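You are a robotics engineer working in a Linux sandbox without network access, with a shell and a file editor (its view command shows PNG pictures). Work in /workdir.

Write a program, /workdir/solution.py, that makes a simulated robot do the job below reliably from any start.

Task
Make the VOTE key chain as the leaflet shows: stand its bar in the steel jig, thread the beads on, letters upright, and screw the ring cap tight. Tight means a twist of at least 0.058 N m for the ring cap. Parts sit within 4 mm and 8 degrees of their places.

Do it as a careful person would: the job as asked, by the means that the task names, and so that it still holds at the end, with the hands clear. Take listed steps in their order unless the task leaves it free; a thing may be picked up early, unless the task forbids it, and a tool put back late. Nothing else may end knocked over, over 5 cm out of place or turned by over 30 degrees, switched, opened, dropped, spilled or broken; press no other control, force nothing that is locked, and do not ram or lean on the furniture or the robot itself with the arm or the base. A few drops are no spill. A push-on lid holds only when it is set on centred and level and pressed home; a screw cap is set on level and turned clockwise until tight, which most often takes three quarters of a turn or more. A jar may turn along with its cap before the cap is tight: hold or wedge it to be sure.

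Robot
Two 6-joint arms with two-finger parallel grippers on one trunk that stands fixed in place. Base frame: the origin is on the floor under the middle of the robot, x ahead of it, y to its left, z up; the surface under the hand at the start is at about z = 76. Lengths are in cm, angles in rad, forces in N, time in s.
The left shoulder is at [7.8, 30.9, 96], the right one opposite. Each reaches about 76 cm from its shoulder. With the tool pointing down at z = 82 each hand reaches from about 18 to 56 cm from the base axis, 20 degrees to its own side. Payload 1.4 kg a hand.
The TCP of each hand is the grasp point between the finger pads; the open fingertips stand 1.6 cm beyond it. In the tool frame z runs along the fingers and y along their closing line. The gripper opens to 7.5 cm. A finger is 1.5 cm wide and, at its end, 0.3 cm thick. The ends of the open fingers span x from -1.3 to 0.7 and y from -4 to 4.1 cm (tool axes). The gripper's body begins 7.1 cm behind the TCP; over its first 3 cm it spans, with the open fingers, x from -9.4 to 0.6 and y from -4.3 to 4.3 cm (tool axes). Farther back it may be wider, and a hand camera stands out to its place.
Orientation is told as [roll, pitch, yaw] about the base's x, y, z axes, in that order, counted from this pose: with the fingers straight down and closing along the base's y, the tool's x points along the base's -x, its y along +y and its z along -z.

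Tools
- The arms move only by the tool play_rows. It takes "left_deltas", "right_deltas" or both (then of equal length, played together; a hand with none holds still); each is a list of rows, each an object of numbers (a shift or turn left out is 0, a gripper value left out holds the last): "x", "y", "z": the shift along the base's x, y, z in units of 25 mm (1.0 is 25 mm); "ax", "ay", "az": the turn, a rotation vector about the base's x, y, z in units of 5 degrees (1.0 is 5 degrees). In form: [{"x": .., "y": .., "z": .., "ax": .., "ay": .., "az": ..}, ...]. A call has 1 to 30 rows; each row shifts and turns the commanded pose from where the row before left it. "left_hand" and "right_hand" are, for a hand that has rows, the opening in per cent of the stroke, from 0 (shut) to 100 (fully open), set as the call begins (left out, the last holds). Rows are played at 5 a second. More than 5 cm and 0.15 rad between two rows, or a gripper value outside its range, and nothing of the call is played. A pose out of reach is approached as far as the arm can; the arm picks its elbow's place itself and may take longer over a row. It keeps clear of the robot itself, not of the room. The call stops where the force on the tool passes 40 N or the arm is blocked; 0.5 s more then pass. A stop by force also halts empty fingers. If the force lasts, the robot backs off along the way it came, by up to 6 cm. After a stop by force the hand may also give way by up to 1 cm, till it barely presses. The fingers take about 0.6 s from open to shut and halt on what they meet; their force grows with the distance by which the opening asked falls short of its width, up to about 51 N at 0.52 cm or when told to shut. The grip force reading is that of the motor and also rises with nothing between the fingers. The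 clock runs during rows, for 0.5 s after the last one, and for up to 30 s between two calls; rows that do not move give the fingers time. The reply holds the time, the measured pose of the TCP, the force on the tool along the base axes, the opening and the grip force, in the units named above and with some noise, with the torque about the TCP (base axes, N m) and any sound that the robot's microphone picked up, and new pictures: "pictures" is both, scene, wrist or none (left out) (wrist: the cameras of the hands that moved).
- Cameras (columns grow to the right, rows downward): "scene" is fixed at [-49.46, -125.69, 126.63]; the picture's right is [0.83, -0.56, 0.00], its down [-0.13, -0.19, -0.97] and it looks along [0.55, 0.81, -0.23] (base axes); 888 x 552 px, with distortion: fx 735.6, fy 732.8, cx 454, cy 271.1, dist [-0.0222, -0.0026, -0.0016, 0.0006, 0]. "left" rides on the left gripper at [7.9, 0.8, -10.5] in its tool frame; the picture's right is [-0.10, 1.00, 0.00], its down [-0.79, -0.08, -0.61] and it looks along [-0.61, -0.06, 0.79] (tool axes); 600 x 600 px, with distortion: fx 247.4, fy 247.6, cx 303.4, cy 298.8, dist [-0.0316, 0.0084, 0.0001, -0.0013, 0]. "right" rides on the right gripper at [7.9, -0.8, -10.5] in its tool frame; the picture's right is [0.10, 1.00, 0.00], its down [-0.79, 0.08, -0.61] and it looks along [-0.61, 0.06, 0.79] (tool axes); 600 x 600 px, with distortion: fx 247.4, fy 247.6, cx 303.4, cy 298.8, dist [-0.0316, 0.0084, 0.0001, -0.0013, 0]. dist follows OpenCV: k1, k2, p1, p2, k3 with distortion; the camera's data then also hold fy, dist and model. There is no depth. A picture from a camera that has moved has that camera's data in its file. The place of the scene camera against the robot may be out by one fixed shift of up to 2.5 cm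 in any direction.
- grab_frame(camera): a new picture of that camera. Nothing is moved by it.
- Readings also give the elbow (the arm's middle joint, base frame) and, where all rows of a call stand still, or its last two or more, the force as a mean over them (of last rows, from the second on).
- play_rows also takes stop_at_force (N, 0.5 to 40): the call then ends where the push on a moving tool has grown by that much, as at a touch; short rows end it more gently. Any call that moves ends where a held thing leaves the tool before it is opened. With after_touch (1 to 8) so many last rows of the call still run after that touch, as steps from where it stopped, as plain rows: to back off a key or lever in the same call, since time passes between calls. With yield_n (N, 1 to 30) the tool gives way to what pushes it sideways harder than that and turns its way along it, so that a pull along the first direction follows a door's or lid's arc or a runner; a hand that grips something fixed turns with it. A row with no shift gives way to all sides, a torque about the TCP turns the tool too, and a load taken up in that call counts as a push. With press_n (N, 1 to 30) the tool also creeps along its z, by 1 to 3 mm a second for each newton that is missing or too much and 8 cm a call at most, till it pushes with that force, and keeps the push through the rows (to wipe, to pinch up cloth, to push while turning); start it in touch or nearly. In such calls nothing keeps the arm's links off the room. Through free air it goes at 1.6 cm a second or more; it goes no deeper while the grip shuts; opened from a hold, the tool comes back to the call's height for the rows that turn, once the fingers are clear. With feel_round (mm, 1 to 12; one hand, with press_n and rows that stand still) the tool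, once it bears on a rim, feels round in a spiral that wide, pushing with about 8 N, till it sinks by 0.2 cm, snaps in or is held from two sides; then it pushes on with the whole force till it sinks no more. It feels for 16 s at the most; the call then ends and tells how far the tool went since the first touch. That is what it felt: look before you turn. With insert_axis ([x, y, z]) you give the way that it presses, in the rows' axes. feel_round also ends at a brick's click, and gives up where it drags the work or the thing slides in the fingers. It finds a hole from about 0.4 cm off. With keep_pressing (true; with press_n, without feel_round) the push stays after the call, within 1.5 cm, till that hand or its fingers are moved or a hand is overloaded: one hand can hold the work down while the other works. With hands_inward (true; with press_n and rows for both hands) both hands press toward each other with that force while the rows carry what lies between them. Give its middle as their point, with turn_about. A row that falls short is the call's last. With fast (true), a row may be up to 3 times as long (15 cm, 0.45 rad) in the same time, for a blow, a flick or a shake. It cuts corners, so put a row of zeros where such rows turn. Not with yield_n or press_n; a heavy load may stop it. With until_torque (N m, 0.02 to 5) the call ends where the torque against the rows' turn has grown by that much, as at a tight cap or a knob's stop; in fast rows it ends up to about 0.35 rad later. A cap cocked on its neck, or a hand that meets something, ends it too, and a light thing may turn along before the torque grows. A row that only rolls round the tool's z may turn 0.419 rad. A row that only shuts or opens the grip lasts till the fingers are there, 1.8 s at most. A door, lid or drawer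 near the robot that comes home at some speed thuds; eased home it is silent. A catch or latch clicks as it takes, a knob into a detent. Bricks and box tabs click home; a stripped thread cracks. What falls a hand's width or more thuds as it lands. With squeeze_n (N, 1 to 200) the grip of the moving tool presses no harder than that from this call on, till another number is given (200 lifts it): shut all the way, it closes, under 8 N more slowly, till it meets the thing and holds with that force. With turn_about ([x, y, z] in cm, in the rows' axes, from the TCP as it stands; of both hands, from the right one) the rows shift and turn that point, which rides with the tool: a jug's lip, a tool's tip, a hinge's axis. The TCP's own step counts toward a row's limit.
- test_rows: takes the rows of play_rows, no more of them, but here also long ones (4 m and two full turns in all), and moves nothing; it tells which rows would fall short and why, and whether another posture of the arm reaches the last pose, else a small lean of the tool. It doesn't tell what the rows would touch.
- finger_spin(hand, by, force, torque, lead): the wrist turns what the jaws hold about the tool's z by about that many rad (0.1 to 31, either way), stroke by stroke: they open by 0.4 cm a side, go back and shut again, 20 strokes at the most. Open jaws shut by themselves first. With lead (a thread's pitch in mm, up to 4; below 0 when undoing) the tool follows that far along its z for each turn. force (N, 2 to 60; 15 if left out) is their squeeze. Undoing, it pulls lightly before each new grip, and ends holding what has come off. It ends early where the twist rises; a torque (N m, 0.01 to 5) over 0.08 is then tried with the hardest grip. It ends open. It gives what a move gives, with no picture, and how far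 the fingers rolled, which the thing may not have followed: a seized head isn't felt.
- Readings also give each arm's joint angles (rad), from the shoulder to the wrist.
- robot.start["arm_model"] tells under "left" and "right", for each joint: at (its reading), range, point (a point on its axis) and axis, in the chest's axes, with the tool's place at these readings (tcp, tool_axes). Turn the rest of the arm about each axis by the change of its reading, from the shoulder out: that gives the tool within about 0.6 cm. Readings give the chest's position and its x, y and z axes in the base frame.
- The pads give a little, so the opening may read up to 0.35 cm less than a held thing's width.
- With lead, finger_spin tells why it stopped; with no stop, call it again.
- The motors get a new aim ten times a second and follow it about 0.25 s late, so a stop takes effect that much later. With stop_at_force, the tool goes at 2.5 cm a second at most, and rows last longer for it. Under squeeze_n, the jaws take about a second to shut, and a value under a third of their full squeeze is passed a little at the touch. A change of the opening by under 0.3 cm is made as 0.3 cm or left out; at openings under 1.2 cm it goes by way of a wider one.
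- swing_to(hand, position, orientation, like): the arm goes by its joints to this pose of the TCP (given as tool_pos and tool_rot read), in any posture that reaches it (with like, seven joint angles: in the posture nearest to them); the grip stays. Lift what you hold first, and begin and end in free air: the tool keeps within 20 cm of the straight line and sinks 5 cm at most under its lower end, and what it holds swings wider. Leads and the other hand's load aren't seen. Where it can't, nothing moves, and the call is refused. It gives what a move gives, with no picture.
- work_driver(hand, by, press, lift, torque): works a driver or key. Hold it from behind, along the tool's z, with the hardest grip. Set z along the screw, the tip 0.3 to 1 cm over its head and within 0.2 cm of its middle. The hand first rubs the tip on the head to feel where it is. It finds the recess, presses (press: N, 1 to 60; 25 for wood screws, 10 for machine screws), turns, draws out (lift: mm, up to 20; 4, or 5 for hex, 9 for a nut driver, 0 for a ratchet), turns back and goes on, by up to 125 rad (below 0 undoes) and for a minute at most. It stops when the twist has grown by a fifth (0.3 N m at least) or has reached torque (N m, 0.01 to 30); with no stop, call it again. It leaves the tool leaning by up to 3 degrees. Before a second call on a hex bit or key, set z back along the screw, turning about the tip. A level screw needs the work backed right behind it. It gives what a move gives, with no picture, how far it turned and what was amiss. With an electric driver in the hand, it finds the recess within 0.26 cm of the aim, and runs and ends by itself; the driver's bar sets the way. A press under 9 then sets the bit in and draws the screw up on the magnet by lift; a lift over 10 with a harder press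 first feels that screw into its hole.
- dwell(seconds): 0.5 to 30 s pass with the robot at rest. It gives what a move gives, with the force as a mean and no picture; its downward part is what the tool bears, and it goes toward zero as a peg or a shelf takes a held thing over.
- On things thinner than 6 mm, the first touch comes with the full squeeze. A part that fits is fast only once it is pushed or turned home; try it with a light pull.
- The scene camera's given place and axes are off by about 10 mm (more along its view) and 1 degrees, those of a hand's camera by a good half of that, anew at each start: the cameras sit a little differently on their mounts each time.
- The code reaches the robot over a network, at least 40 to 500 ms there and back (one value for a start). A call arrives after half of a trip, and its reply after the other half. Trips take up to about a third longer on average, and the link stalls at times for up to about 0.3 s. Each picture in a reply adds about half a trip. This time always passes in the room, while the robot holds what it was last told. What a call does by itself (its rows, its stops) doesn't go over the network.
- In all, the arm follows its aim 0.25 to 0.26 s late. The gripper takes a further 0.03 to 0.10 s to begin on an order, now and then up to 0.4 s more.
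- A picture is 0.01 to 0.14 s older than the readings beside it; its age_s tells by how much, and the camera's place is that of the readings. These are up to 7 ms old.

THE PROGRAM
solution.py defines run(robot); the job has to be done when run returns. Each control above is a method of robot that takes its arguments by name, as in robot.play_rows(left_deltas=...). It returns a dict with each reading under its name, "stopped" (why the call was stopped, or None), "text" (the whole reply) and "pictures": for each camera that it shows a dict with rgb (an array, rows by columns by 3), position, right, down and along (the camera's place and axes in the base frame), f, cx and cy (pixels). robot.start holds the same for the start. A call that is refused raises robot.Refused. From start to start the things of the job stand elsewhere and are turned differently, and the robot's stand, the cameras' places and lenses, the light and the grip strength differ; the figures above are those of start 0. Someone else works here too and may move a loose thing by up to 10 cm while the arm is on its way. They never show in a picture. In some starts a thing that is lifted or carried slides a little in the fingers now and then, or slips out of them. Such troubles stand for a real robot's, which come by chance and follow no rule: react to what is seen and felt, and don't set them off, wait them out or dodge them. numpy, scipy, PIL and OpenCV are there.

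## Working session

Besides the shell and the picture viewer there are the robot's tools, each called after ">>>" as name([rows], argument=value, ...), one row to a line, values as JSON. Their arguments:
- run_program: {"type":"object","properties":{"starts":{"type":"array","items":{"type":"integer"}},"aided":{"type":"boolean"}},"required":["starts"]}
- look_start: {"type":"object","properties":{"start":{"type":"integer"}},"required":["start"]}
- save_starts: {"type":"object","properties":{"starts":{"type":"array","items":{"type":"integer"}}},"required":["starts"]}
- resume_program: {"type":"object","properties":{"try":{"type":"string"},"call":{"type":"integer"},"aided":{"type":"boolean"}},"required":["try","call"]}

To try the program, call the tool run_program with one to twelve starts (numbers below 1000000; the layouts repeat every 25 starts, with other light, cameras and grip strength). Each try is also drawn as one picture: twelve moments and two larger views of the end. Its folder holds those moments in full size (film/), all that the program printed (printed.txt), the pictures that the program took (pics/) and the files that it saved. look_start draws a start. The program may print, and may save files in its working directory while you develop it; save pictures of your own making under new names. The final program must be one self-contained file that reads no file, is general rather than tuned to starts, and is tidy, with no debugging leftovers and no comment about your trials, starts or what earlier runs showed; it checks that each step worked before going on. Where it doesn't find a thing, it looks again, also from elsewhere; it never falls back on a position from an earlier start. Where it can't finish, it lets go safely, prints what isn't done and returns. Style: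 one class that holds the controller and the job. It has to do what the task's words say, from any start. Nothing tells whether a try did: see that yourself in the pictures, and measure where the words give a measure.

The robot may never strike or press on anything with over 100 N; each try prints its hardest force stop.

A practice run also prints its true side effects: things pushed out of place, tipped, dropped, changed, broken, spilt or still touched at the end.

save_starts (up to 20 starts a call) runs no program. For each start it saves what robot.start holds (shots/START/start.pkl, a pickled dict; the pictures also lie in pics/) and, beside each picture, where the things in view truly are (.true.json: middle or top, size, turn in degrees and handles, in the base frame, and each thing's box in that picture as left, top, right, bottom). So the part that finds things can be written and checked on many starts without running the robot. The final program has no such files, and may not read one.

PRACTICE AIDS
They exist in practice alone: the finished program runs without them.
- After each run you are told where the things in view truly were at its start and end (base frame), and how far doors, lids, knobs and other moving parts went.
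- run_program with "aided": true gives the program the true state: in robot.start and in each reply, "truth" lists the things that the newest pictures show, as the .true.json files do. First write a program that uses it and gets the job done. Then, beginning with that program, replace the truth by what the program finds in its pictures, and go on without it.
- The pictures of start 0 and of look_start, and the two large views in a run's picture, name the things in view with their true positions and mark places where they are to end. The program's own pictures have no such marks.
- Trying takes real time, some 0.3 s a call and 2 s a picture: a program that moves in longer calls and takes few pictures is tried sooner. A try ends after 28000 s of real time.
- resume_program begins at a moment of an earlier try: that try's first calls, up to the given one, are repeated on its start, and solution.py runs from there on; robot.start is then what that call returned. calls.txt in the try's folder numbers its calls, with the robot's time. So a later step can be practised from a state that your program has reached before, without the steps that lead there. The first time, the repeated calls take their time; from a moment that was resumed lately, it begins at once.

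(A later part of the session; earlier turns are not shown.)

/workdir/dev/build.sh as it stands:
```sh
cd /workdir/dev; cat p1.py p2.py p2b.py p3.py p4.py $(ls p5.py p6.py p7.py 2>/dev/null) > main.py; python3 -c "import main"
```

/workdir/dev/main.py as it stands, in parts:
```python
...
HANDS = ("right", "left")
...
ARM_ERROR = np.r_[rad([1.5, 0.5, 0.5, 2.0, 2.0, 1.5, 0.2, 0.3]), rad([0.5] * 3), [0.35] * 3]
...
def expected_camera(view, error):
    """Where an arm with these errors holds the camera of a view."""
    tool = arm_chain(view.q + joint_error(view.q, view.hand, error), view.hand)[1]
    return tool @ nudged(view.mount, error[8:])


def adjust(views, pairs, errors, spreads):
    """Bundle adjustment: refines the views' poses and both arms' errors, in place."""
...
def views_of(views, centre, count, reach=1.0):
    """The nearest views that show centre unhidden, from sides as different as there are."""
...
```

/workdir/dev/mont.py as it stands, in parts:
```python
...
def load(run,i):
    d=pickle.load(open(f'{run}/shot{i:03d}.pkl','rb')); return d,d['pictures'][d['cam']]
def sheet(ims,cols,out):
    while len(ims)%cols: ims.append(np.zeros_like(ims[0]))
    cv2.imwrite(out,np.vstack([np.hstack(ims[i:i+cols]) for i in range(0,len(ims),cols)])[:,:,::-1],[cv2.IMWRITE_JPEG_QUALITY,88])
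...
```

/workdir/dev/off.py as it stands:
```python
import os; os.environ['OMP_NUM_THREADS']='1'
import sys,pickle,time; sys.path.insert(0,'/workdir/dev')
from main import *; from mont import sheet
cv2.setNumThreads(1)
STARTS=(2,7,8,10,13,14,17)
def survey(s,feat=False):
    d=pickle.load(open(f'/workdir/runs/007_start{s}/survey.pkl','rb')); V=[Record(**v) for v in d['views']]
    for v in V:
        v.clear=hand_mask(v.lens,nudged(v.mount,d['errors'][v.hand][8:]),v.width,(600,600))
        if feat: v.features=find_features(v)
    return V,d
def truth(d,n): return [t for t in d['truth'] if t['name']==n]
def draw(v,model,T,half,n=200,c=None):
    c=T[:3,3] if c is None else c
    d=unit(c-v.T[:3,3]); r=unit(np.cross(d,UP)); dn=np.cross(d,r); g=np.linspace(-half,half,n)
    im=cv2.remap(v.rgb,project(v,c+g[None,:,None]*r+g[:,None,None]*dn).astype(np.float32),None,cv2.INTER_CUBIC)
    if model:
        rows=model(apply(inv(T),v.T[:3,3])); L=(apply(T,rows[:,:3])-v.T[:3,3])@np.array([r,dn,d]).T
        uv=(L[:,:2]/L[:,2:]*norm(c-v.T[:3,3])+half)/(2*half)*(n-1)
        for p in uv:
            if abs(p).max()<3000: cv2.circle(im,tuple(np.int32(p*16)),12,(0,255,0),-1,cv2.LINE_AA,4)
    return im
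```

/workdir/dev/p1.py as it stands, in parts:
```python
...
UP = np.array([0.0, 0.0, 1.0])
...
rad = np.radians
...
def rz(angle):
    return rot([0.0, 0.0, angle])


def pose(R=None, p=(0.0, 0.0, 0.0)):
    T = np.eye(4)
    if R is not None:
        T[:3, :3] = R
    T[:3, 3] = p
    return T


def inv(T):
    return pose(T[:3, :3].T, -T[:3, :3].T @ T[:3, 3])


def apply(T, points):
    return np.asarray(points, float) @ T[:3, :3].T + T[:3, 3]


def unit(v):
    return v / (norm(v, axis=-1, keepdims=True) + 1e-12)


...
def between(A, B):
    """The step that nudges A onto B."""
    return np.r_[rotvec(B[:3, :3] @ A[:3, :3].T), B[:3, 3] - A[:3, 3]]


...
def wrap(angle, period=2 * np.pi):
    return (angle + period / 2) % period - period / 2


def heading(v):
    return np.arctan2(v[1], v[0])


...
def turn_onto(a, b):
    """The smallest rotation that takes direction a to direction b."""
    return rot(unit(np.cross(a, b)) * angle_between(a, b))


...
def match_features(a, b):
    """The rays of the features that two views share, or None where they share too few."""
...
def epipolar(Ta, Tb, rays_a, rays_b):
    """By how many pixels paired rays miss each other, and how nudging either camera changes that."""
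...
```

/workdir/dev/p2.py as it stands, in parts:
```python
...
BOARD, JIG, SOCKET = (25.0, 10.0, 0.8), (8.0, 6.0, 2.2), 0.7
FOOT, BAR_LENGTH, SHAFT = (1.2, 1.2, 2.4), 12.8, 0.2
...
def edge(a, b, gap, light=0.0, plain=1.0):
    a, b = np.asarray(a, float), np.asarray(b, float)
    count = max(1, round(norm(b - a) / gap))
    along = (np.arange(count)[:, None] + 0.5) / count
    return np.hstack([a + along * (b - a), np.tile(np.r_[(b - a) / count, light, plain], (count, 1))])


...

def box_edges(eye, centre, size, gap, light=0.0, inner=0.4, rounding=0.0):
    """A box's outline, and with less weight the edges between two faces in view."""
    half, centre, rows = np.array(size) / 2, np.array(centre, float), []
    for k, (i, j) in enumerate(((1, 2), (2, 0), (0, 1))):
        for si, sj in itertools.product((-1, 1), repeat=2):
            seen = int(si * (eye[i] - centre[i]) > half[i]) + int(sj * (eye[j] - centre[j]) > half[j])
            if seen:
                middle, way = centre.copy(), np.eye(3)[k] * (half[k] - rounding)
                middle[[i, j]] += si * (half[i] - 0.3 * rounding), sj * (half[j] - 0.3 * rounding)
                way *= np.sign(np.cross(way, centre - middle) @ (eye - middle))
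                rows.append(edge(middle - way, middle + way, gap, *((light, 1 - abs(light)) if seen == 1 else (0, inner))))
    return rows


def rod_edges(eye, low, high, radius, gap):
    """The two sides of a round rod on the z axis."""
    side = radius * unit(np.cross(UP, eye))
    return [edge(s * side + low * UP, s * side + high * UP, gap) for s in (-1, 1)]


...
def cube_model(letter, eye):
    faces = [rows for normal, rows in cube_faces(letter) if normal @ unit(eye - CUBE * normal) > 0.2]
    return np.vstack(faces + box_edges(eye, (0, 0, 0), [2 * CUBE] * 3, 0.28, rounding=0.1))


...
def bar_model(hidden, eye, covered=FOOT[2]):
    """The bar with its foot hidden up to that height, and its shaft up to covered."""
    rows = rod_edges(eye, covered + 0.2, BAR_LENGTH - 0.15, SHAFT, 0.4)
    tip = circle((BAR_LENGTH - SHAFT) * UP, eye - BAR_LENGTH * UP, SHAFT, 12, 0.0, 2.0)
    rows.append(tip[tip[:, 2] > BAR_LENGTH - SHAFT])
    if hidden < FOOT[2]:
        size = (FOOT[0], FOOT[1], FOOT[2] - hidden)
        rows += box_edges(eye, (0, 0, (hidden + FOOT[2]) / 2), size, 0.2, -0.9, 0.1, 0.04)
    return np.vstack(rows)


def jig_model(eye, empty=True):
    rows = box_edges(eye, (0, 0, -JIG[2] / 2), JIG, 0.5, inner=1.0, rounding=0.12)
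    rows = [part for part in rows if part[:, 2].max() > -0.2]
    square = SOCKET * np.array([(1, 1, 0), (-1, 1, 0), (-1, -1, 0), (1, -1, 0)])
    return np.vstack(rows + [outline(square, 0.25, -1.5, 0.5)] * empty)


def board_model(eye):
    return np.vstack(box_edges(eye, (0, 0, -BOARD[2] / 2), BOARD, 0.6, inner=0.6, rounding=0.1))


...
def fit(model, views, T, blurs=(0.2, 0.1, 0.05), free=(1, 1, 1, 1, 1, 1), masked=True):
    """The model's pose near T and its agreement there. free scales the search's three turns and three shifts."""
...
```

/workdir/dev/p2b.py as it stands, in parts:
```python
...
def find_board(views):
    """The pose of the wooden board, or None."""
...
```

View /workdir/tmp/a.jpg

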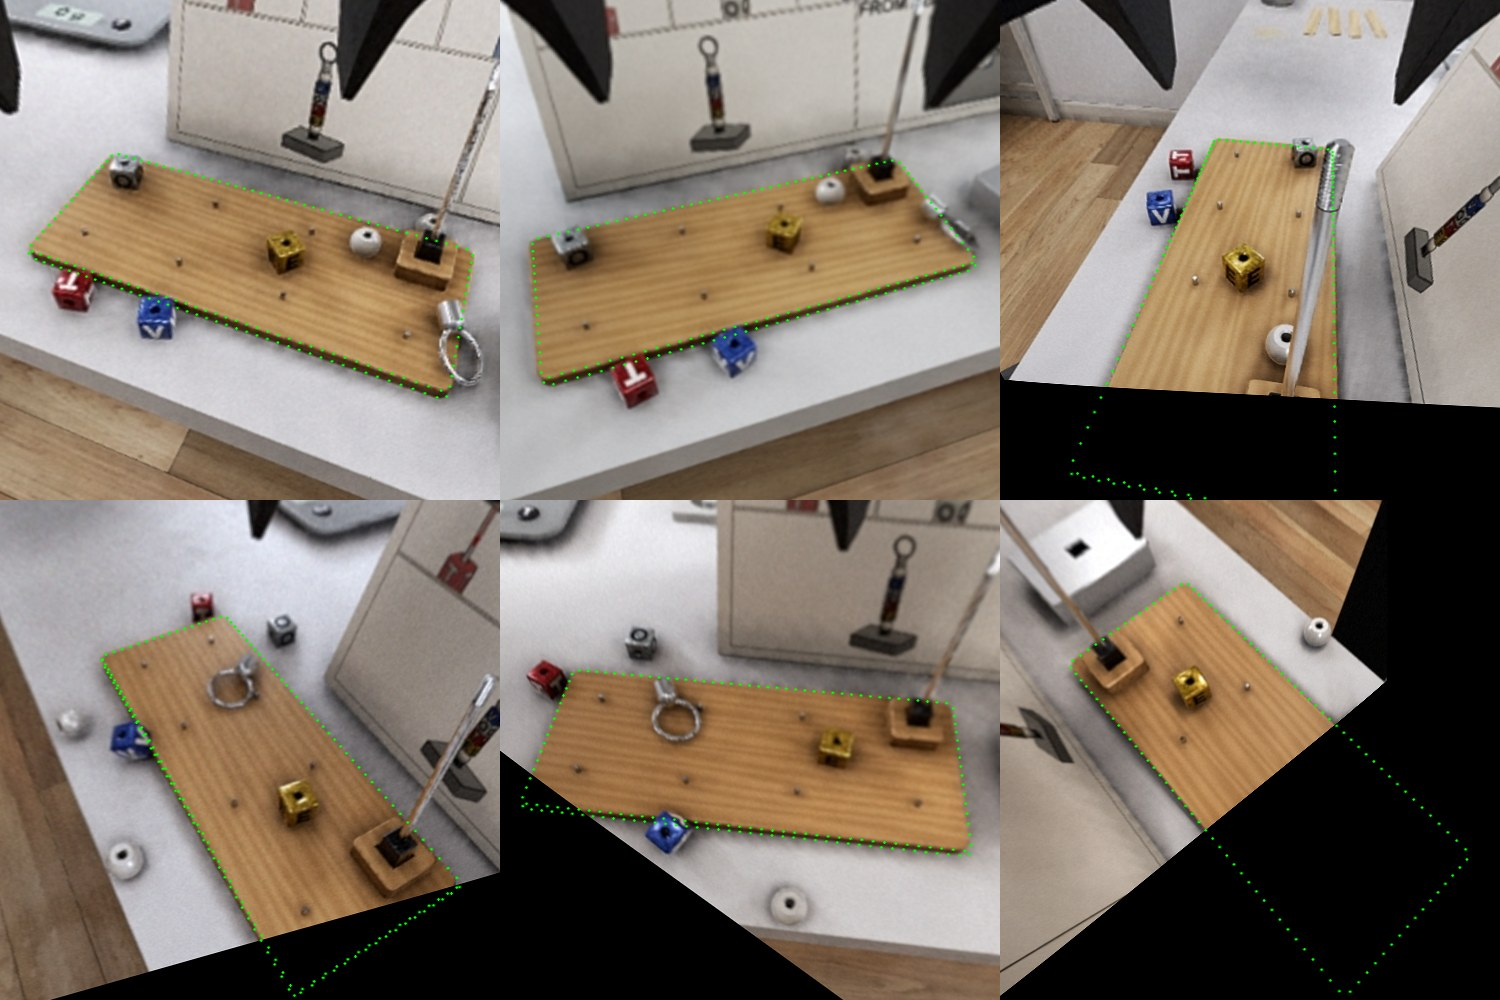

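```bash
cd /workdir; cat >> dev/p2b.py <<'E'


def triangulate(views, pairs):
    """The places of matched features that were seen from clearly different directions."""
    places = []
    for i, j, rays_i, rays_j in pairs:
        A, B = views[i].T, views[j].T
        a, b, base = rays_i @ A[:3, :3].T, rays_j @ B[:3, :3].T, B[:3, 3] - A[:3, 3]
        cosine = (a * b).sum(1)
        along = (a @ base - cosine * (b @ base)) / (1 - cosine ** 2 + 1e-9)
        good = (np.abs(epipolar(A, B, rays_i, rays_j)[0]) < 0.8) & (cosine < np.cos(rad(10))) & (along > 3)
        places.append((A[:3, 3] + a * along[:, None])[good])
    return np.vstack(places)


def find_plane(points, normal, within, width):
    """The unit normal, near the given one, and the points of the plane that holds most of the points."""
    random, best = np.random.default_rng(0), points[:0]
    for a, b, c in points[random.integers(len(points), size=(600, 3))]:
        tried = unit(np.cross(b - a, c - a))
        if abs(tried @ normal) > np.cos(within):
            best = max(best, points[np.abs((points - a) @ tried) < width], key=len)
    if len(best) < 20:
        return None, best
    for _ in range(3):
        middle = best.mean(0)
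        found = np.linalg.eigh(np.cov(best.T))[1][:, 0]
        best = points[np.abs((points - middle) @ found) < width]
    return found * np.sign(found @ normal), best
E
bash dev/build.sh
cat > tmp/t1.py <<'E'
import sys; sys.path.insert(0,'/workdir/dev')
from off import *
np.set_printoptions(suppress=True,precision=2,linewidth=200)
out={}
for s in STARTS:
    V,d=survey(s,True); W=V[:14]
    pairs=[(i,k,*m) for i in range(len(W)) for k in range(i) if (m:=match_features(W[i],W[k]))]
    P=triangulate(W,pairs)
    T,sc=find_board(W)
    n,F=find_plane(P[P[:,2]<20],UP,0.2,0.8)
    c=P[(P[:,2]>78)&(P[:,2]<110)&(P[:,0]>T[0,3])&(P[:,0]<T[0,3]+30)]
    m,L=find_plane(c,np.array([-.96,0,.26]),0.4,0.25)
    B=apply(inv(T),P); on=(abs(B[:,0])<12)&(abs(B[:,1])<4.6)&(abs(B[:,2])<1.2)
    print(s,len(P),'floor',len(F),np.degrees(n[:2]),'board',np.degrees(T[:2,2]),'height',((T[:3,3]-F.mean(0))@n).round(2),'onboard',on.sum(),np.percentile(B[on,2],[25,50,75]))
    lev=pose(turn_onto(n,UP),T[:3,3])@pose(p=-T[:3,3]); Lb=apply(lev,L)-T[:3,3]; mb=lev[:3,:3]@m
    Z=rz(-wrap(heading(T[:3,1]),np.pi)); Lb=Lb@Z.T; mb=Z@mb
    tl=np.array(truth(d,'key chain leaflet')[0]['centre'])-truth(d,'bead board')[0]['centre']
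    foot=(mb@Lb.mean(0)+0.8*mb[2]-mb[1]*tl[1])/mb[0]
    print('   leaflet',len(L),'lean',np.degrees(np.arcsin(mb[2])).round(2),'yaw',np.degrees(mb[1]).round(1),'foot',foot.round(2),'truth',tl,'y',np.percentile(Lb[:,1],[0,1,99,100])-tl[1],'z',np.percentile(Lb[:,2],[0,100]))
E
python3 tmp/t1.py
```

```text
2 930 floor 148 [1.06 0.26] board [0.5  0.22] height 78.27 onboard 57 [-0.03  0.32  0.63]
   leaflet 269 lean 17.63 yaw -0.2 foot 8.04 truth [ 15.  -11.   13.5] y [-16.43 -14.3   19.7   19.76] z [ 1.88 26.47]Traceback (most recent call last):
  File "/workdir/tmp/t1.py", line 14, in <module>
    print(s,len(P),'floor',len(F),np.degrees(n[:2]),'board',np.degrees(T[:2,2]),'height',((T[:3,3]-F.mean(0))@n).round(2),'onboard',on.sum(),np.percentile(B[on,2],[25,50,75]))
                                             ~^^^^
TypeError: 'NoneType' object is not subscriptable
```

```bash
cd /workdir; sed -i 's/n,F=find_plane(P\[P\[:,2\]<20\],UP,0.2,0.8)/n,F=find_plane(P[P[:,2]<20],UP,0.2,1.0); n=UP if n is None else n/' tmp/t1.py; python3 tmp/t1.py
```

```text
2 930 floor 169 [1.74 0.53] board [0.5  0.22] height 78.19 onboard 57 [-0.03  0.32  0.63]
   leaflet 269 lean 16.95 yaw -0.3 foot 8.04 truth [ 15.  -11.   13.5] y [-16.52 -14.35  19.61  19.68] z [ 1.98 26.59]
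7 1133 floor 17 [0. 0.] board [1.67 0.05] height 76.39 onboard 62 [-0.07  0.12  0.37]
   leaflet 666 lean 19.17 yaw 0.4 foot 6.39 truth [ 13.4 -14.   13.5] y [-11.69 -10.66  19.31  21.17] z [ 1.53 27.33]
8 1050 floor 62 [ 0.76 -0.11] board [1.43 0.24] height 76.37 onboard 68 [0.15 0.36 0.69]
   leaflet 536 lean 18.36 yaw 1.0 foot 7.17 truth [ 14.1 -18.   13.5] y [-19.9  -16.28  19.63  20.11] z [ 1.86 27.35]
10 1155 floor 115 [-0.95 -0.18] board [1.18 0.03] height 76.59 onboard 98 [-0.13  0.21  0.58]
   leaflet 539 lean 20.02 yaw -0.0 foot 8.05 truth [ 15.  -11.   13.5] y [-10.82 -10.31  19.75  20.79] z [ 1.66 27.11]
13 1255 floor 131 [ 1.17 -0.48] board [ 0.62 -0.02] height 76.34 onboard 93 [0.06 0.24 0.56]
   leaflet 646 lean 17.56 yaw -0.0 foot 7.82 truth [ 15.  -11.   13.5] y [-15.81 -10.18  17.03  19.91] z [ 1.87 27.77]
14 1369 floor 175 [-0.47 -0.21] board [ 0.34 -0.22] height 76.93 onboard 117 [-0.01  0.2   0.45]
   leaflet 698 lean 18.89 yaw 0.5 foot 9.69 truth [ 16.8 -11.4  13.5] y [-15.85 -11.07  19.39  20.43] z [ 1.81 27.17]
17 1195 floor 293 [ 1.4  -0.18] board [ 0.39 -0.09] height 76.94 onboard 85 [-0.14  0.2   0.49]
   leaflet 366 lean 17.89 yaw 1.9 foot 8.91 truth [16.3 -9.6 13.5] y [-18.03 -11.82  17.15  18.89] z [ 1.86 28.29]
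```

```bash
cd /workdir; cat > tmp/t1.py <<'E'
import sys; sys.path.insert(0,'/workdir/dev')
from off import *
ims=[]
for s in (10,13):
    V,d=survey(s)
    T,sc=find_board(V[:14])
    for c in ((-12,4.5,0),(12,-4.5,0),(-9.8,-2.6,0.6)):
        c=apply(T,c)
        for v in views_of(V,c,3): ims.append(draw(v,board_model,T,3,250,c))
sheet(ims,6,'/workdir/tmp/a.jpg')
E
python3 tmp/t1.py
```

```text
(no output)
```

View /workdir/tmp/a.jpg

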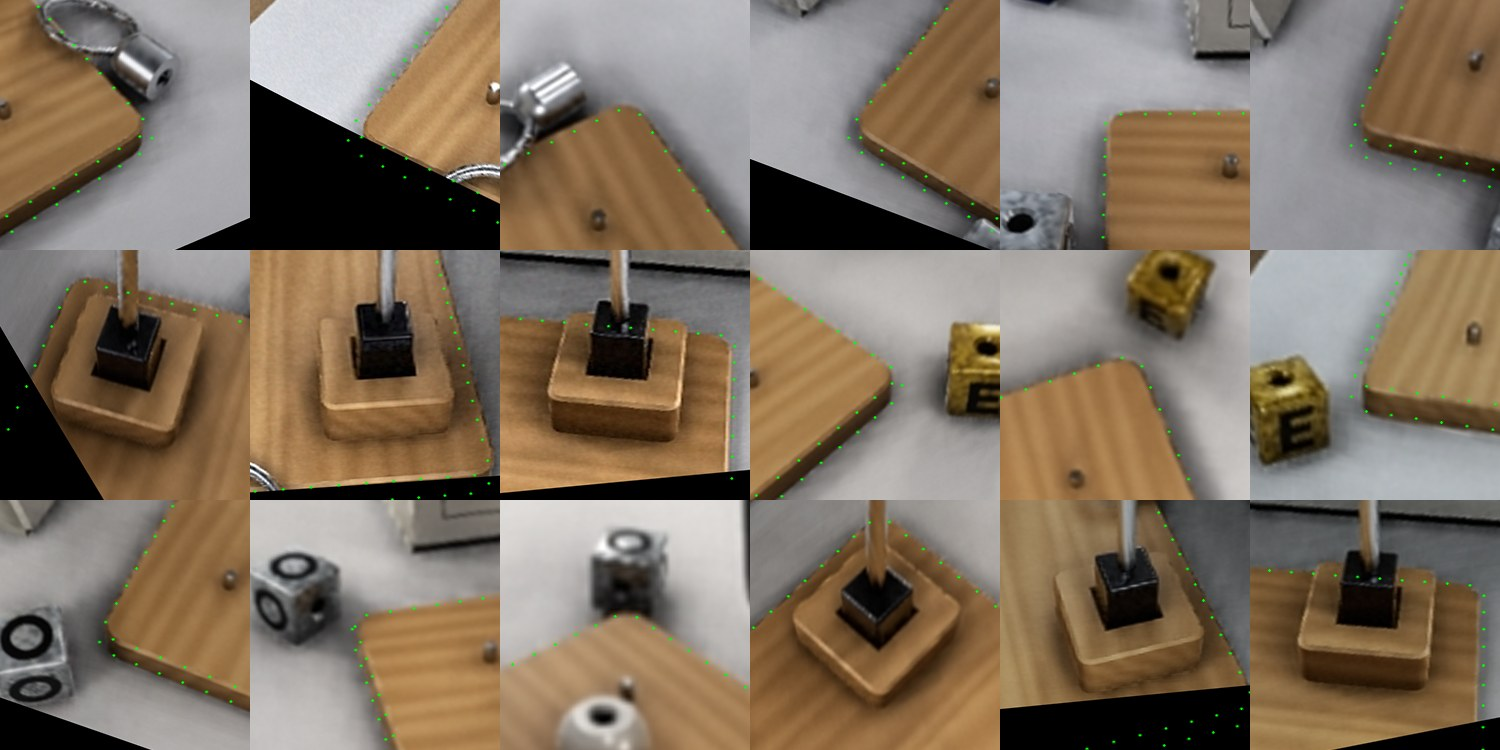

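```bash
cd /workdir; python3 - <<'E'
s=open('dev/p2.py').read()
a=s.index("def box_edges"); b=s.index("def rod_edges")
s=s[:a]+'''def box_edges(eye, centre, size, gap, rim=(0.0, 1.0), brim=(0.0, 0.4), rounding=0.0):
    """A box's edges, with one pair of weights for its outline and one for edges between two faces in view."""
    half, centre, rows = np.array(size) / 2, np.array(centre, float), []
    for k, (i, j) in enumerate(((1, 2), (2, 0), (0, 1))):
        for si, sj in itertools.product((-1, 1), repeat=2):
            seen = int(si * (eye[i] - centre[i]) > half[i]) + int(sj * (eye[j] - centre[j]) > half[j])
            if seen:
                middle, way = centre.copy(), np.eye(3)[k] * (half[k] - 2 * rounding)
                middle[[i, j]] += si * (half[i] - 0.3 * rounding), sj * (half[j] - 0.3 * rounding)
                inside = centre + (seen == 2) * half[2] * UP
                way *= 1 if np.cross(way, inside - middle) @ (eye - middle) > 0 else -1
                weights = rim if seen == 1 else (0.0, brim[1]) if k == 2 else brim
                rows.append(edge(middle - way, middle + way, gap, *weights))
    return rows


'''+s[b:]
s=s.replace("box_edges(eye, (0, 0, (hidden + FOOT[2]) / 2), size, 0.2, -0.9, 0.1, 0.04)","box_edges(eye, (0, 0, (hidden + FOOT[2]) / 2), size, 0.2, (-0.9, 0.1), (0.0, 0.1), 0.04)")
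s=s.replace("box_edges(eye, (0, 0, -JIG[2] / 2), JIG, 0.5, inner=1.0, rounding=0.12)","box_edges(eye, (0, 0, -JIG[2] / 2), JIG, 0.5, brim=(0.0, 1.0), rounding=0.12)")
s=s.replace("box_edges(eye, (0, 0, -BOARD[2] / 2), BOARD, 0.6, inner=0.6, rounding=0.1)","box_edges(eye, (0, 0, -BOARD[2] / 2), BOARD, 0.6, (-0.5, 0.5), (1.0, 0.0), 0.1)")
s=s.replace("0.28, rounding=0.1))","0.28, rounding=0.08))")
open('dev/p2.py','w').write(s)
E
bash dev/build.sh
cat > tmp/t1.py <<'E'
import sys; sys.path.insert(0,'/workdir/dev')
from off import *
np.set_printoptions(suppress=True,precision=2,linewidth=200)
ims=[]
for s in STARTS:
    V,d=survey(s)
    T,sc=find_board(V[:14])
    T2,sc2=fit(board_model,V[14:24],T,(0.15,0.1))
    print(s,round(sc,2),T[:3,3].round(2),np.degrees(T[:2,2]).round(2),np.degrees(heading(T[:3,0])).round(1),'|',round(sc2,2),(between(T,T2)*[57,57,57,1,1,1]).round(2))
    if T[1,0]<0: T=T@pose(rz(np.pi))
    B=T@pose(p=(-9.8,-2.6,0)); m=functools.partial(bar_model,1.2)
    W=views_of(V,apply(B,[0,0,6]),8)
    B2,sb=fit(m,W,B,(0.3,0.15,0.08))
    print('    bar',round(sb,2),between(np.eye(4),inv(B)@B2)*[57,57,57,1,1,1])
    if s in (10,13):
      for c in ((-12,4.5,0),(12,-4.5,0)):
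        c=apply(T,c)
        for v in views_of(V,c,3): ims.append(draw(v,board_model,T,3,250,c))
      for z in (2,12):
        c=apply(B2,[0,0,z])
        for v in views_of(V,c,3): ims.append(draw(v,m,B2,2,250,c))
sheet(ims,6,'/workdir/tmp/a.jpg')
E
python3 tmp/t1.py
```

```text
2 0.51 [51.72  1.16 76.3 ] [0.43 0.01] 90.5 | 0.3 [-0.14 -0.25 -0.32 -0.14  0.09  0.15]
    bar 0.46 [ 0.24  0.27 -0.36  0.04 -0.08 -0.1 ]
7 0.4 [39.67 10.53 76.54] [1.64 0.28] 89.4 | 0.27 [ 0.46 -0.78 -0.05 -0.01  0.03 -0.09]
    bar 0.4 [ 0.37  0.36  0.55  0.07 -0.04 -0.34]
8 0.47 [44.89 11.03 76.35] [1.66 0.48] 89.7 | 0.29 [ 0.26 -0.07  0.09  0.09 -0.02 -0.03]
    bar 0.49 [-0.2  -0.08  0.06  0.06 -0.01 -0.13]
10 0.54 [45.88 10.53 76.32] [1.3  0.03] 89.9 | 0.36 [-0.36  0.46 -0.28 -0.02 -0.    0.1 ]
    bar 0.46 [-0.82 -0.01  1.    0.11 -0.01 -0.07]
13 0.53 [46.31 14.2  76.34] [0.5  0.01] 87.7 | 0.37 [-0.31  0.06 -0.17 -0.    0.04  0.03]
    bar 0.49 [ 0.14 -0.05 -0.78  0.05  0.03 -0.03]
14 0.54 [45.46 15.14 76.14] [ 0.34 -0.19] 88.7 | 0.37 [-0.09 -0.01  0.   -0.02 -0.02  0.03]
    bar 0.48 [ 0.04 -0.04  0.84  0.03  0.03 -0.04]
17 0.6 [49.37  4.32 76.3 ] [ 0.07 -0.36] 92.4 | 0.38 [-0.68  0.36 -0.06 -0.11  0.12  0.18]
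    bar 0.43 [ 0.52  0.36 -0.24 -0.07  0.    0.06]
```

View /workdir/tmp/a.jpg

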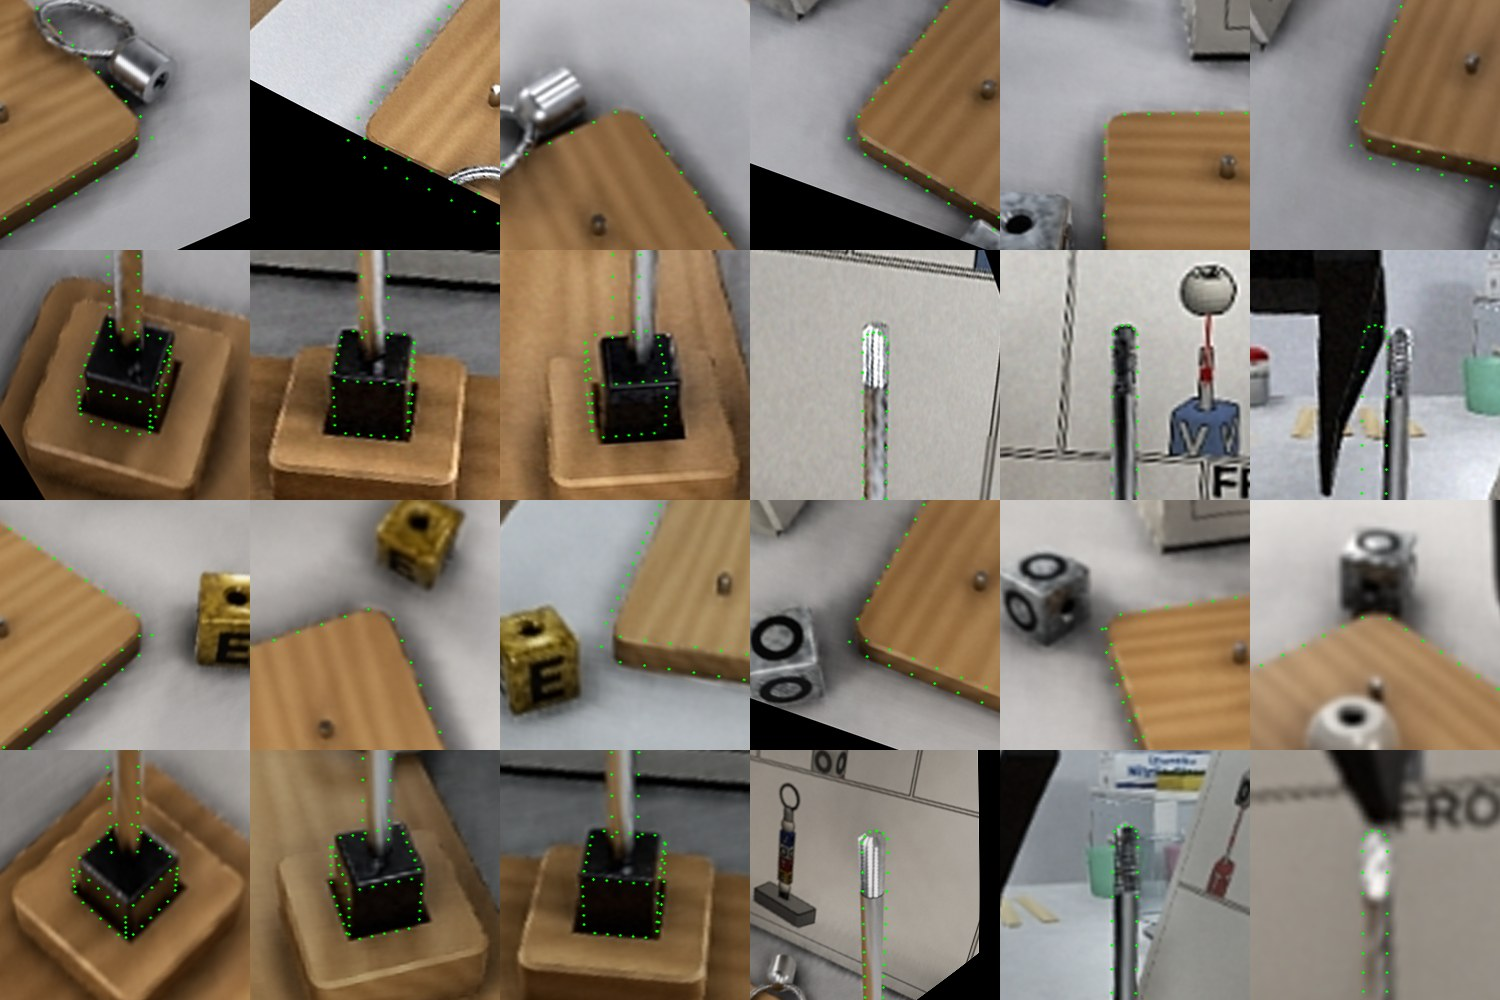

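```bash
cd /workdir; cat > tmp/t1.py <<'E'
import sys; sys.path.insert(0,'/workdir/dev')
from off import *
np.set_printoptions(suppress=True,precision=2,linewidth=200)
K=np.array([57.3]*3+[1]*3)
for s in (10,):
    V,d=survey(s,True); old=[v.T for v in V]; E=dict(d['errors'])
    pre=[between(expected_camera(v,E[v.hand]),v.T)*K for v in V]
    pairs=[(i,k,*m) for i in range(len(V)) for k in range(i) if (m:=match_features(V[i],V[k]))]
    def inl(i): return sum((abs(epipolar(V[a].T,V[b].T,x,y)[0])<.7).sum() for a,b,x,y in pairs if i in (a,b))
    n0=[inl(i) for i in range(len(V))]
    t=time.process_time(); adjust(V,pairs,E,[6,4,3,2,1.5,1,.7,.5,.5,.5]); print(time.process_time()-t)
    for i,v in enumerate(V): print(i,v.hand[0],np.degrees(v.q).round(),'pre',pre[i],'mv',between(old[i],v.T)*K,'res',between(expected_camera(v,E[v.hand]),v.T)*K,n0[i],inl(i))
    for h in HANDS: print(d['errors'][h]*np.r_[[57.3]*11,1,1,1],'\n',E[h]*np.r_[[57.3]*11,1,1,1])
E
python3 tmp/t1.py; python3 - <<'E'
import sys; sys.path.insert(0,'/workdir/dev')
from main import *
import pickle
d=pickle.load(open('/workdir/runs/005_start4/shot010.pkl','rb')); print(d.keys()); p=d['pictures'][d['cam']]; print({k:v for k,v in p.items() if k!='rgb'})
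E
```

```text
1.4677337589999997
0 r [  0.  -3. 109.  53.  -0.   1.] pre [ 0.01 -0.08 -0.05  0.02 -0.01  0.02] mv [-0.06 -0.05  0.12  0.08  0.03 -0.22] res [-0.02 -0.08 -0.08  0.03 -0.03  0.01] 251 255
1 l [  0.  -7. 113.  54.  -0.   0.] pre [-0.07 -0.06 -0.01  0.02 -0.02  0.03] mv [-0.   -0.06  0.17 -0.1   0.03 -0.24] res [-0.05 -0.04 -0.    0.01 -0.01  0.02] 353 363
2 r [ 11.  23.  82.  68.   8. -49.] pre [0.03 0.01 0.01 0.   0.   0.01] mv [ 0.18 -0.05  0.1  -0.02  0.04 -0.28] res [ 0.02 -0.   -0.03  0.01 -0.   -0.01] 83 86
3 l [-13.  21.  86.  65.  -9.  51.] pre [ 0.01  0.    0.01 -0.01  0.02  0.  ] mv [-0.15  0.01  0.24 -0.03  0.3  -0.26] res [-0.   -0.02  0.1  -0.    0.05  0.02] 192 222
4 r [-5. 24. 84. 69. -1. 15.] pre [ 0.01  0.01  0.03 -0.    0.01 -0.  ] mv [ 0.   -0.06  0.15  0.07  0.03 -0.24] res [ 0.02 -0.01  0.03  0.    0.01 -0.  ] 98 102
5 l [-38.  23.  84.  49.   7. -16.] pre [ 0.04  0.07 -0.02 -0.    0.02 -0.02] mv [-0.04 -0.1   0.14 -0.02  0.06 -0.29] res [ 0.02  0.05 -0.04  0.02  0.02 -0.  ] 546 554
6 r [21. 26. 82. 65. -2. 16.] pre [-0.01  0.05  0.05 -0.02  0.   -0.02] mv [-0.03 -0.04  0.15  0.07  0.05 -0.25] res [-0.03  0.05  0.06 -0.01  0.   -0.03] 335 331
7 l [-22.  26.  80.  68.   2. -12.] pre [ 0.04 -0.08  0.07  0.01  0.04  0.01] mv [-0.03 -0.06  0.18 -0.07  0.08 -0.24] res [ 0.04 -0.07  0.09  0.03  0.06  0.01] 442 442
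8 r [40. 29. 74. 55. -7. 18.] pre [ 0.    0.07  0.07 -0.01  0.03 -0.02] mv [-0.05 -0.01  0.15  0.06  0.05 -0.24] res [ 0.02  0.1   0.07 -0.01  0.02 -0.01] 361 365
9 l [  2.  24.  84.  69.   1. -22.] pre [ 0.06  0.1  -0.01 -0.02  0.   -0.03] mv [ 0.04 -0.05  0.2  -0.09 -0.   -0.24] res [ 0.07  0.12  0.03 -0.02  0.02 -0.05] 403 422
10 r [ 47.  36.  66.  49.  11. -20.] pre [-0.04 -0.02 -0.06 -0.   -0.02 -0.02] mv [ 0.04 -0.03  0.1   0.02  0.03 -0.26] res [-0.07 -0.01 -0.09  0.02 -0.07 -0.03] 328 331
11 l [ 34.  -8. 122.  50. -36.  63.] pre [-0.01 -0.03  0.01 -0.    0.    0.01] mv [-0.14 -0.12  0.1  -0.14  0.14 -0.29] res [-0.01 -0.08 -0.04 -0.01 -0.01  0.02] 158 177
12 r [ 32. -11. 125.  40. -32.  48.] pre [-0.01 -0.06 -0.05  0.01 -0.02  0.03] mv [-0.19  0.04  0.13  0.09  0.03 -0.17] res [ 0.02 -0.09 -0.01  0.01 -0.    0.05] 214 214
13 l [-26.   2. 109.  49.  30. -56.] pre [-0.03 -0.03 -0.09  0.   -0.05  0.01] mv [ 0.11 -0.05  0.22 -0.01 -0.05 -0.27] res [-0.04 -0.03 -0.03 -0.03 -0.02  0.03] 552 556
14 l [-39.  37.  87.  26.  20. -26.] pre [ 0.04  0.1  -0.01 -0.08 -0.02 -0.02] mv [ 0.   -0.18  0.11  0.02  0.06 -0.34] res [ 0.01  0.01 -0.04 -0.01 -0.03  0.  ] 337 351
15 l [-43.  44.  74.  60. -17.  84.] pre [ 0.09 -0.02 -0.02 -0.01  0.01 -0.01] mv [-0.14  0.22  0.13  0.22  0.29 -0.34] res [ 0.02  0.02 -0.04  0.    0.01 -0.01] 40 55
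16 l [-27.  43.  76.  43. -28.  57.] pre [ 0.13 -0.07  0.13 -0.05  0.01 -0.12] mv [-0.15  0.15  0.09  0.07  0.33 -0.4 ] res [ 0.11  0.    0.07 -0.02  0.05 -0.13] 82 144
17 l [-23.  30. 110.  -3. -23.  27.] pre [ 0.05  0.02 -0.06 -0.03  0.01 -0.02] mv [-0.18 -0.08  0.16 -0.04  0.13 -0.32] res [-0.02 -0.04 -0.04 -0.03 -0.08  0.04] 261 281
18 l [-26.  35.  95.  32.  -7.  27.] pre [ 0.12  0.    0.04 -0.01  0.11  0.04] mv [-0.18 -0.03  0.17 -0.02  0.19 -0.33] res [ 0.04 -0.03  0.06  0.05  0.05  0.01] 197 227
19 l [-22.  36.  91.  38.  15. -40.] pre [ 0.    0.02 -0.19 -0.07 -0.07 -0.04] mv [ 0.04 -0.11  0.25 -0.03  0.03 -0.28] res [-0.02 -0.02 -0.1  -0.01 -0.05 -0.01] 267 264
20 l [-13.  33.  92.  36. -28.  56.] pre [ 0.08  0.09 -0.1  -0.03 -0.02 -0.03] mv [-0.23  0.01  0.18 -0.02  0.29 -0.33] res [-0.01  0.06 -0.07 -0.01 -0.02  0.01] 157 157
21 l [-15.  22. 118.  -7.   3.   1.] pre [ 0.07  0.09  0.05 -0.01  0.05 -0.04] mv [-0.08 -0.14  0.15 -0.06  0.11 -0.32] res [-0.    0.03  0.06  0.01  0.05 -0.  ] 362 373
22 l [-11.  34.  94.  31.  -2.  13.] pre [-0.09  0.06 -0.11 -0.06 -0.05  0.02] mv [-0.04 -0.13  0.19 -0.08  0.15 -0.3 ] res [-0.05 -0.03 -0.08  0.01 -0.07  0.03] 157 172
23 l [-13.  33.  96.  49. -17.  88.] pre [-0.   -0.01  0.05  0.01  0.01 -0.04] mv [-0.16  0.11  0.13  0.02  0.33 -0.27] res [-0.02 -0.02  0.02  0.01  0.    0.01] 69 79
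24 r [ 21.  42.  77.  62. -33.  90.] pre [-0.09  0.07 -0.06 -0.   -0.    0.01] mv [-0.08  0.17  0.11  0.07 -0.09 -0.24] res [-0.01  0.02 -0.02 -0.    0.   -0.  ] 45 50
25 r [ 20.  30. 100.  17.  -7.  11.] pre [-0.02  0.02  0.04 -0.03  0.01 -0.01] mv [-0.1  -0.05  0.11  0.05  0.02 -0.22] res [-0.02  0.01  0.01 -0.01  0.01 -0.01] 202 225
26 r [ 41.  33.  91.  14. -23.  23.] pre [-0.12 -0.07  0.01  0.03 -0.03  0.03] mv [-0.11  0.01  0.11  0.04  0.05 -0.24] res [-0.03 -0.02  0.02  0.    0.01  0.01] 277 285
27 r [ 27.  38.  81.  28.  40. -45.] pre [ 0.06 -0.02  0.02 -0.07  0.03  0.04] mv [ 0.14 -0.03  0.1  -0.05  0.05 -0.24] res [ 0.03 -0.    0.03 -0.04  0.02  0.03] 159 187
[ 0.8   0.87 -0.16 -1.02 -2.64  2.27 -0.08 -0.05  0.03 -0.1   0.03 -0.17  0.51  0.33] 
 [ 0.73  0.98  0.04 -1.23 -2.53  2.13 -0.03 -0.06  0.08 -0.28 -0.03 -0.2   0.6   0.44]
[ 0.5   0.74  0.04 -0.61 -2.22 -0.99 -0.06  0.07 -0.18 -0.39 -0.24  1.1   0.36 -0.38] 
 [ 0.71  1.04  0.06 -0.84 -2.22 -0.97 -0.06  0.05 -0.14 -0.54 -0.22  1.32  0.33 -0.34]
dict_keys(['stopped', 'text', 'taken', 'truth', 'pictures', 'last', 'cam'])
{'position': array([ 33.35,  -4.77, 103.12]), 'right': array([-0.9789, -0.2012, -0.0378]), 'down': array([-0.1234,  0.432 ,  0.8934]), 'along': array([-0.1634,  0.8792, -0.4477]), 'f': 247.4, 'cx': 303.4, 'cy': 298.8, 'fy': 247.6, 'dist': array([-0.0316,  0.0084,  0.0001, -0.0013,  0.    ]), 'model': 'radial', 'age_s': 0.018}
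```

```bash
cd /workdir; cat > tmp/t1.py <<'E'
import sys; sys.path.insert(0,'/workdir/dev')
from off import *
import main
np.set_printoptions(suppress=True,precision=2,linewidth=200)
K=np.array([57.3]*3+[1]*3)
for s in STARTS:
    V,d=survey(s,True)
    pairs=[(i,k,*m) for i in range(len(V)) for k in range(i) if (m:=match_features(V[i],V[k]))]
    pickle.dump(pairs,open(f'tmp/pairs{s}.pkl','wb'))
    main.ARM_ERROR[:]=np.r_[rad([1.5, 1.0, 1.0, 2.0, 2.0, 1.5, 0.2, 0.3]), rad([0.6] * 3), [0.6] * 3]
    E=dict(d['errors']); adjust(V,pairs,E,[6,4,3,2,1.5,1,.7,.5,.5,.5,.5,.5])
    T,sc=find_board(V[:14]); T,sc=fit(board_model,V[:24],T,(0.15,0.1))
    print(s,round(sc,2),T[:3,3],np.degrees(T[:2,2]),truth(d,'bead board')[0]['centre'])
    for h in HANDS: print('   ',E[h]*np.r_[[57.3]*11,1,1,1])
E
python3 tmp/t1.py
```

```text
2 0.4 [51.82  1.39 75.76] [ 0.63 -0.09] [51.0, 1.0, 77.0]
    [-0.06  0.84  0.08 -3.29  1.41 -5.2  -0.07  0.02 -0.49 -0.14 -0.75 -0.47 -0.35  0.95]
    [ 0.04  0.96  0.07 -1.75  1.92 -2.   -0.04  0.07  0.52  0.22 -0.22 -0.76 -0.52  0.52]
7 0.34 [39.86 10.85 76.08] [ 1.37 -0.07] [41.0, 11.0, 77.0]
    [-0.65  1.33  0.28  1.95  0.84 -0.95 -0.06  0.09  0.03  0.18 -0.18 -0.41  0.15  0.89]
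    [ 0.07  1.06  0.4   1.37  0.   -2.75  0.05 -0.05  0.8   0.37 -0.55  0.41  0.52  0.01]
8 0.38 [45.04 11.06 75.89] [1.06 0.33] [46.0, 11.0, 77.0]
    [-0.38  1.13  0.32  0.8   0.52 -0.38  0.02 -0.1   0.01 -0.26  0.11  0.22 -0.8   0.82]
    [-0.55  1.29  0.13  1.    1.48  1.33  0.08  0.06 -0.52  0.67  0.19 -0.2   0.11 -0.59]
10 0.45 [46.   10.75 75.89] [1.12 0.03] [46.0, 11.0, 77.0]
    [ 0.69  1.19 -0.14 -1.28 -2.49  1.86 -0.02 -0.05  0.1  -0.26  0.15 -0.18  0.67  0.47]
    [ 0.8   1.24 -0.08 -0.87 -2.2  -0.95 -0.06  0.07 -0.12 -0.55 -0.21  1.36  0.35 -0.33]
13 0.44 [46.33 14.26 76.02] [0.62 0.15] [46.0, 16.0, 77.0]
    [-2.63  0.82  0.58  1.86  0.93 -4.02  0.06  0.04 -0.12  0.73 -0.72  0.37  0.33 -0.96]
    [-2.02  0.55  0.03 -2.66 -0.79 -0.17  0.04  0.06 -0.04  0.77 -0.01 -0.07 -0.08 -0.01]
14 0.45 [45.6  15.27 76.22] [ 0.19 -0.13] [44.2, 16.4, 77.0]
    [-1.24  1.02 -0.53 -0.52 -1.44  0.48  0.14  0.08 -0.69  0.72  0.07 -0.5   0.07 -0.18]
    [-1.37  0.74 -0.71 -3.54 -0.34 -1.34 -0.13  0.08 -0.49  0.02 -0.18  0.73 -0.12 -0.31]
17 0.48 [49.35  4.16 76.3 ] [0.35 0.3 ] [49.7, 4.6, 77.0]
    [-0.17  0.43  0.27  0.8  -1.08 -0.33  0.02  0.06 -0.07 -0.23 -0.09  1.34  0.1  -0.66]
    [-1.11  1.   -0.74  0.09  1.33  0.58 -0.    0.08  0.69  0.37  0.12 -0.47 -0.16  0.29]
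```

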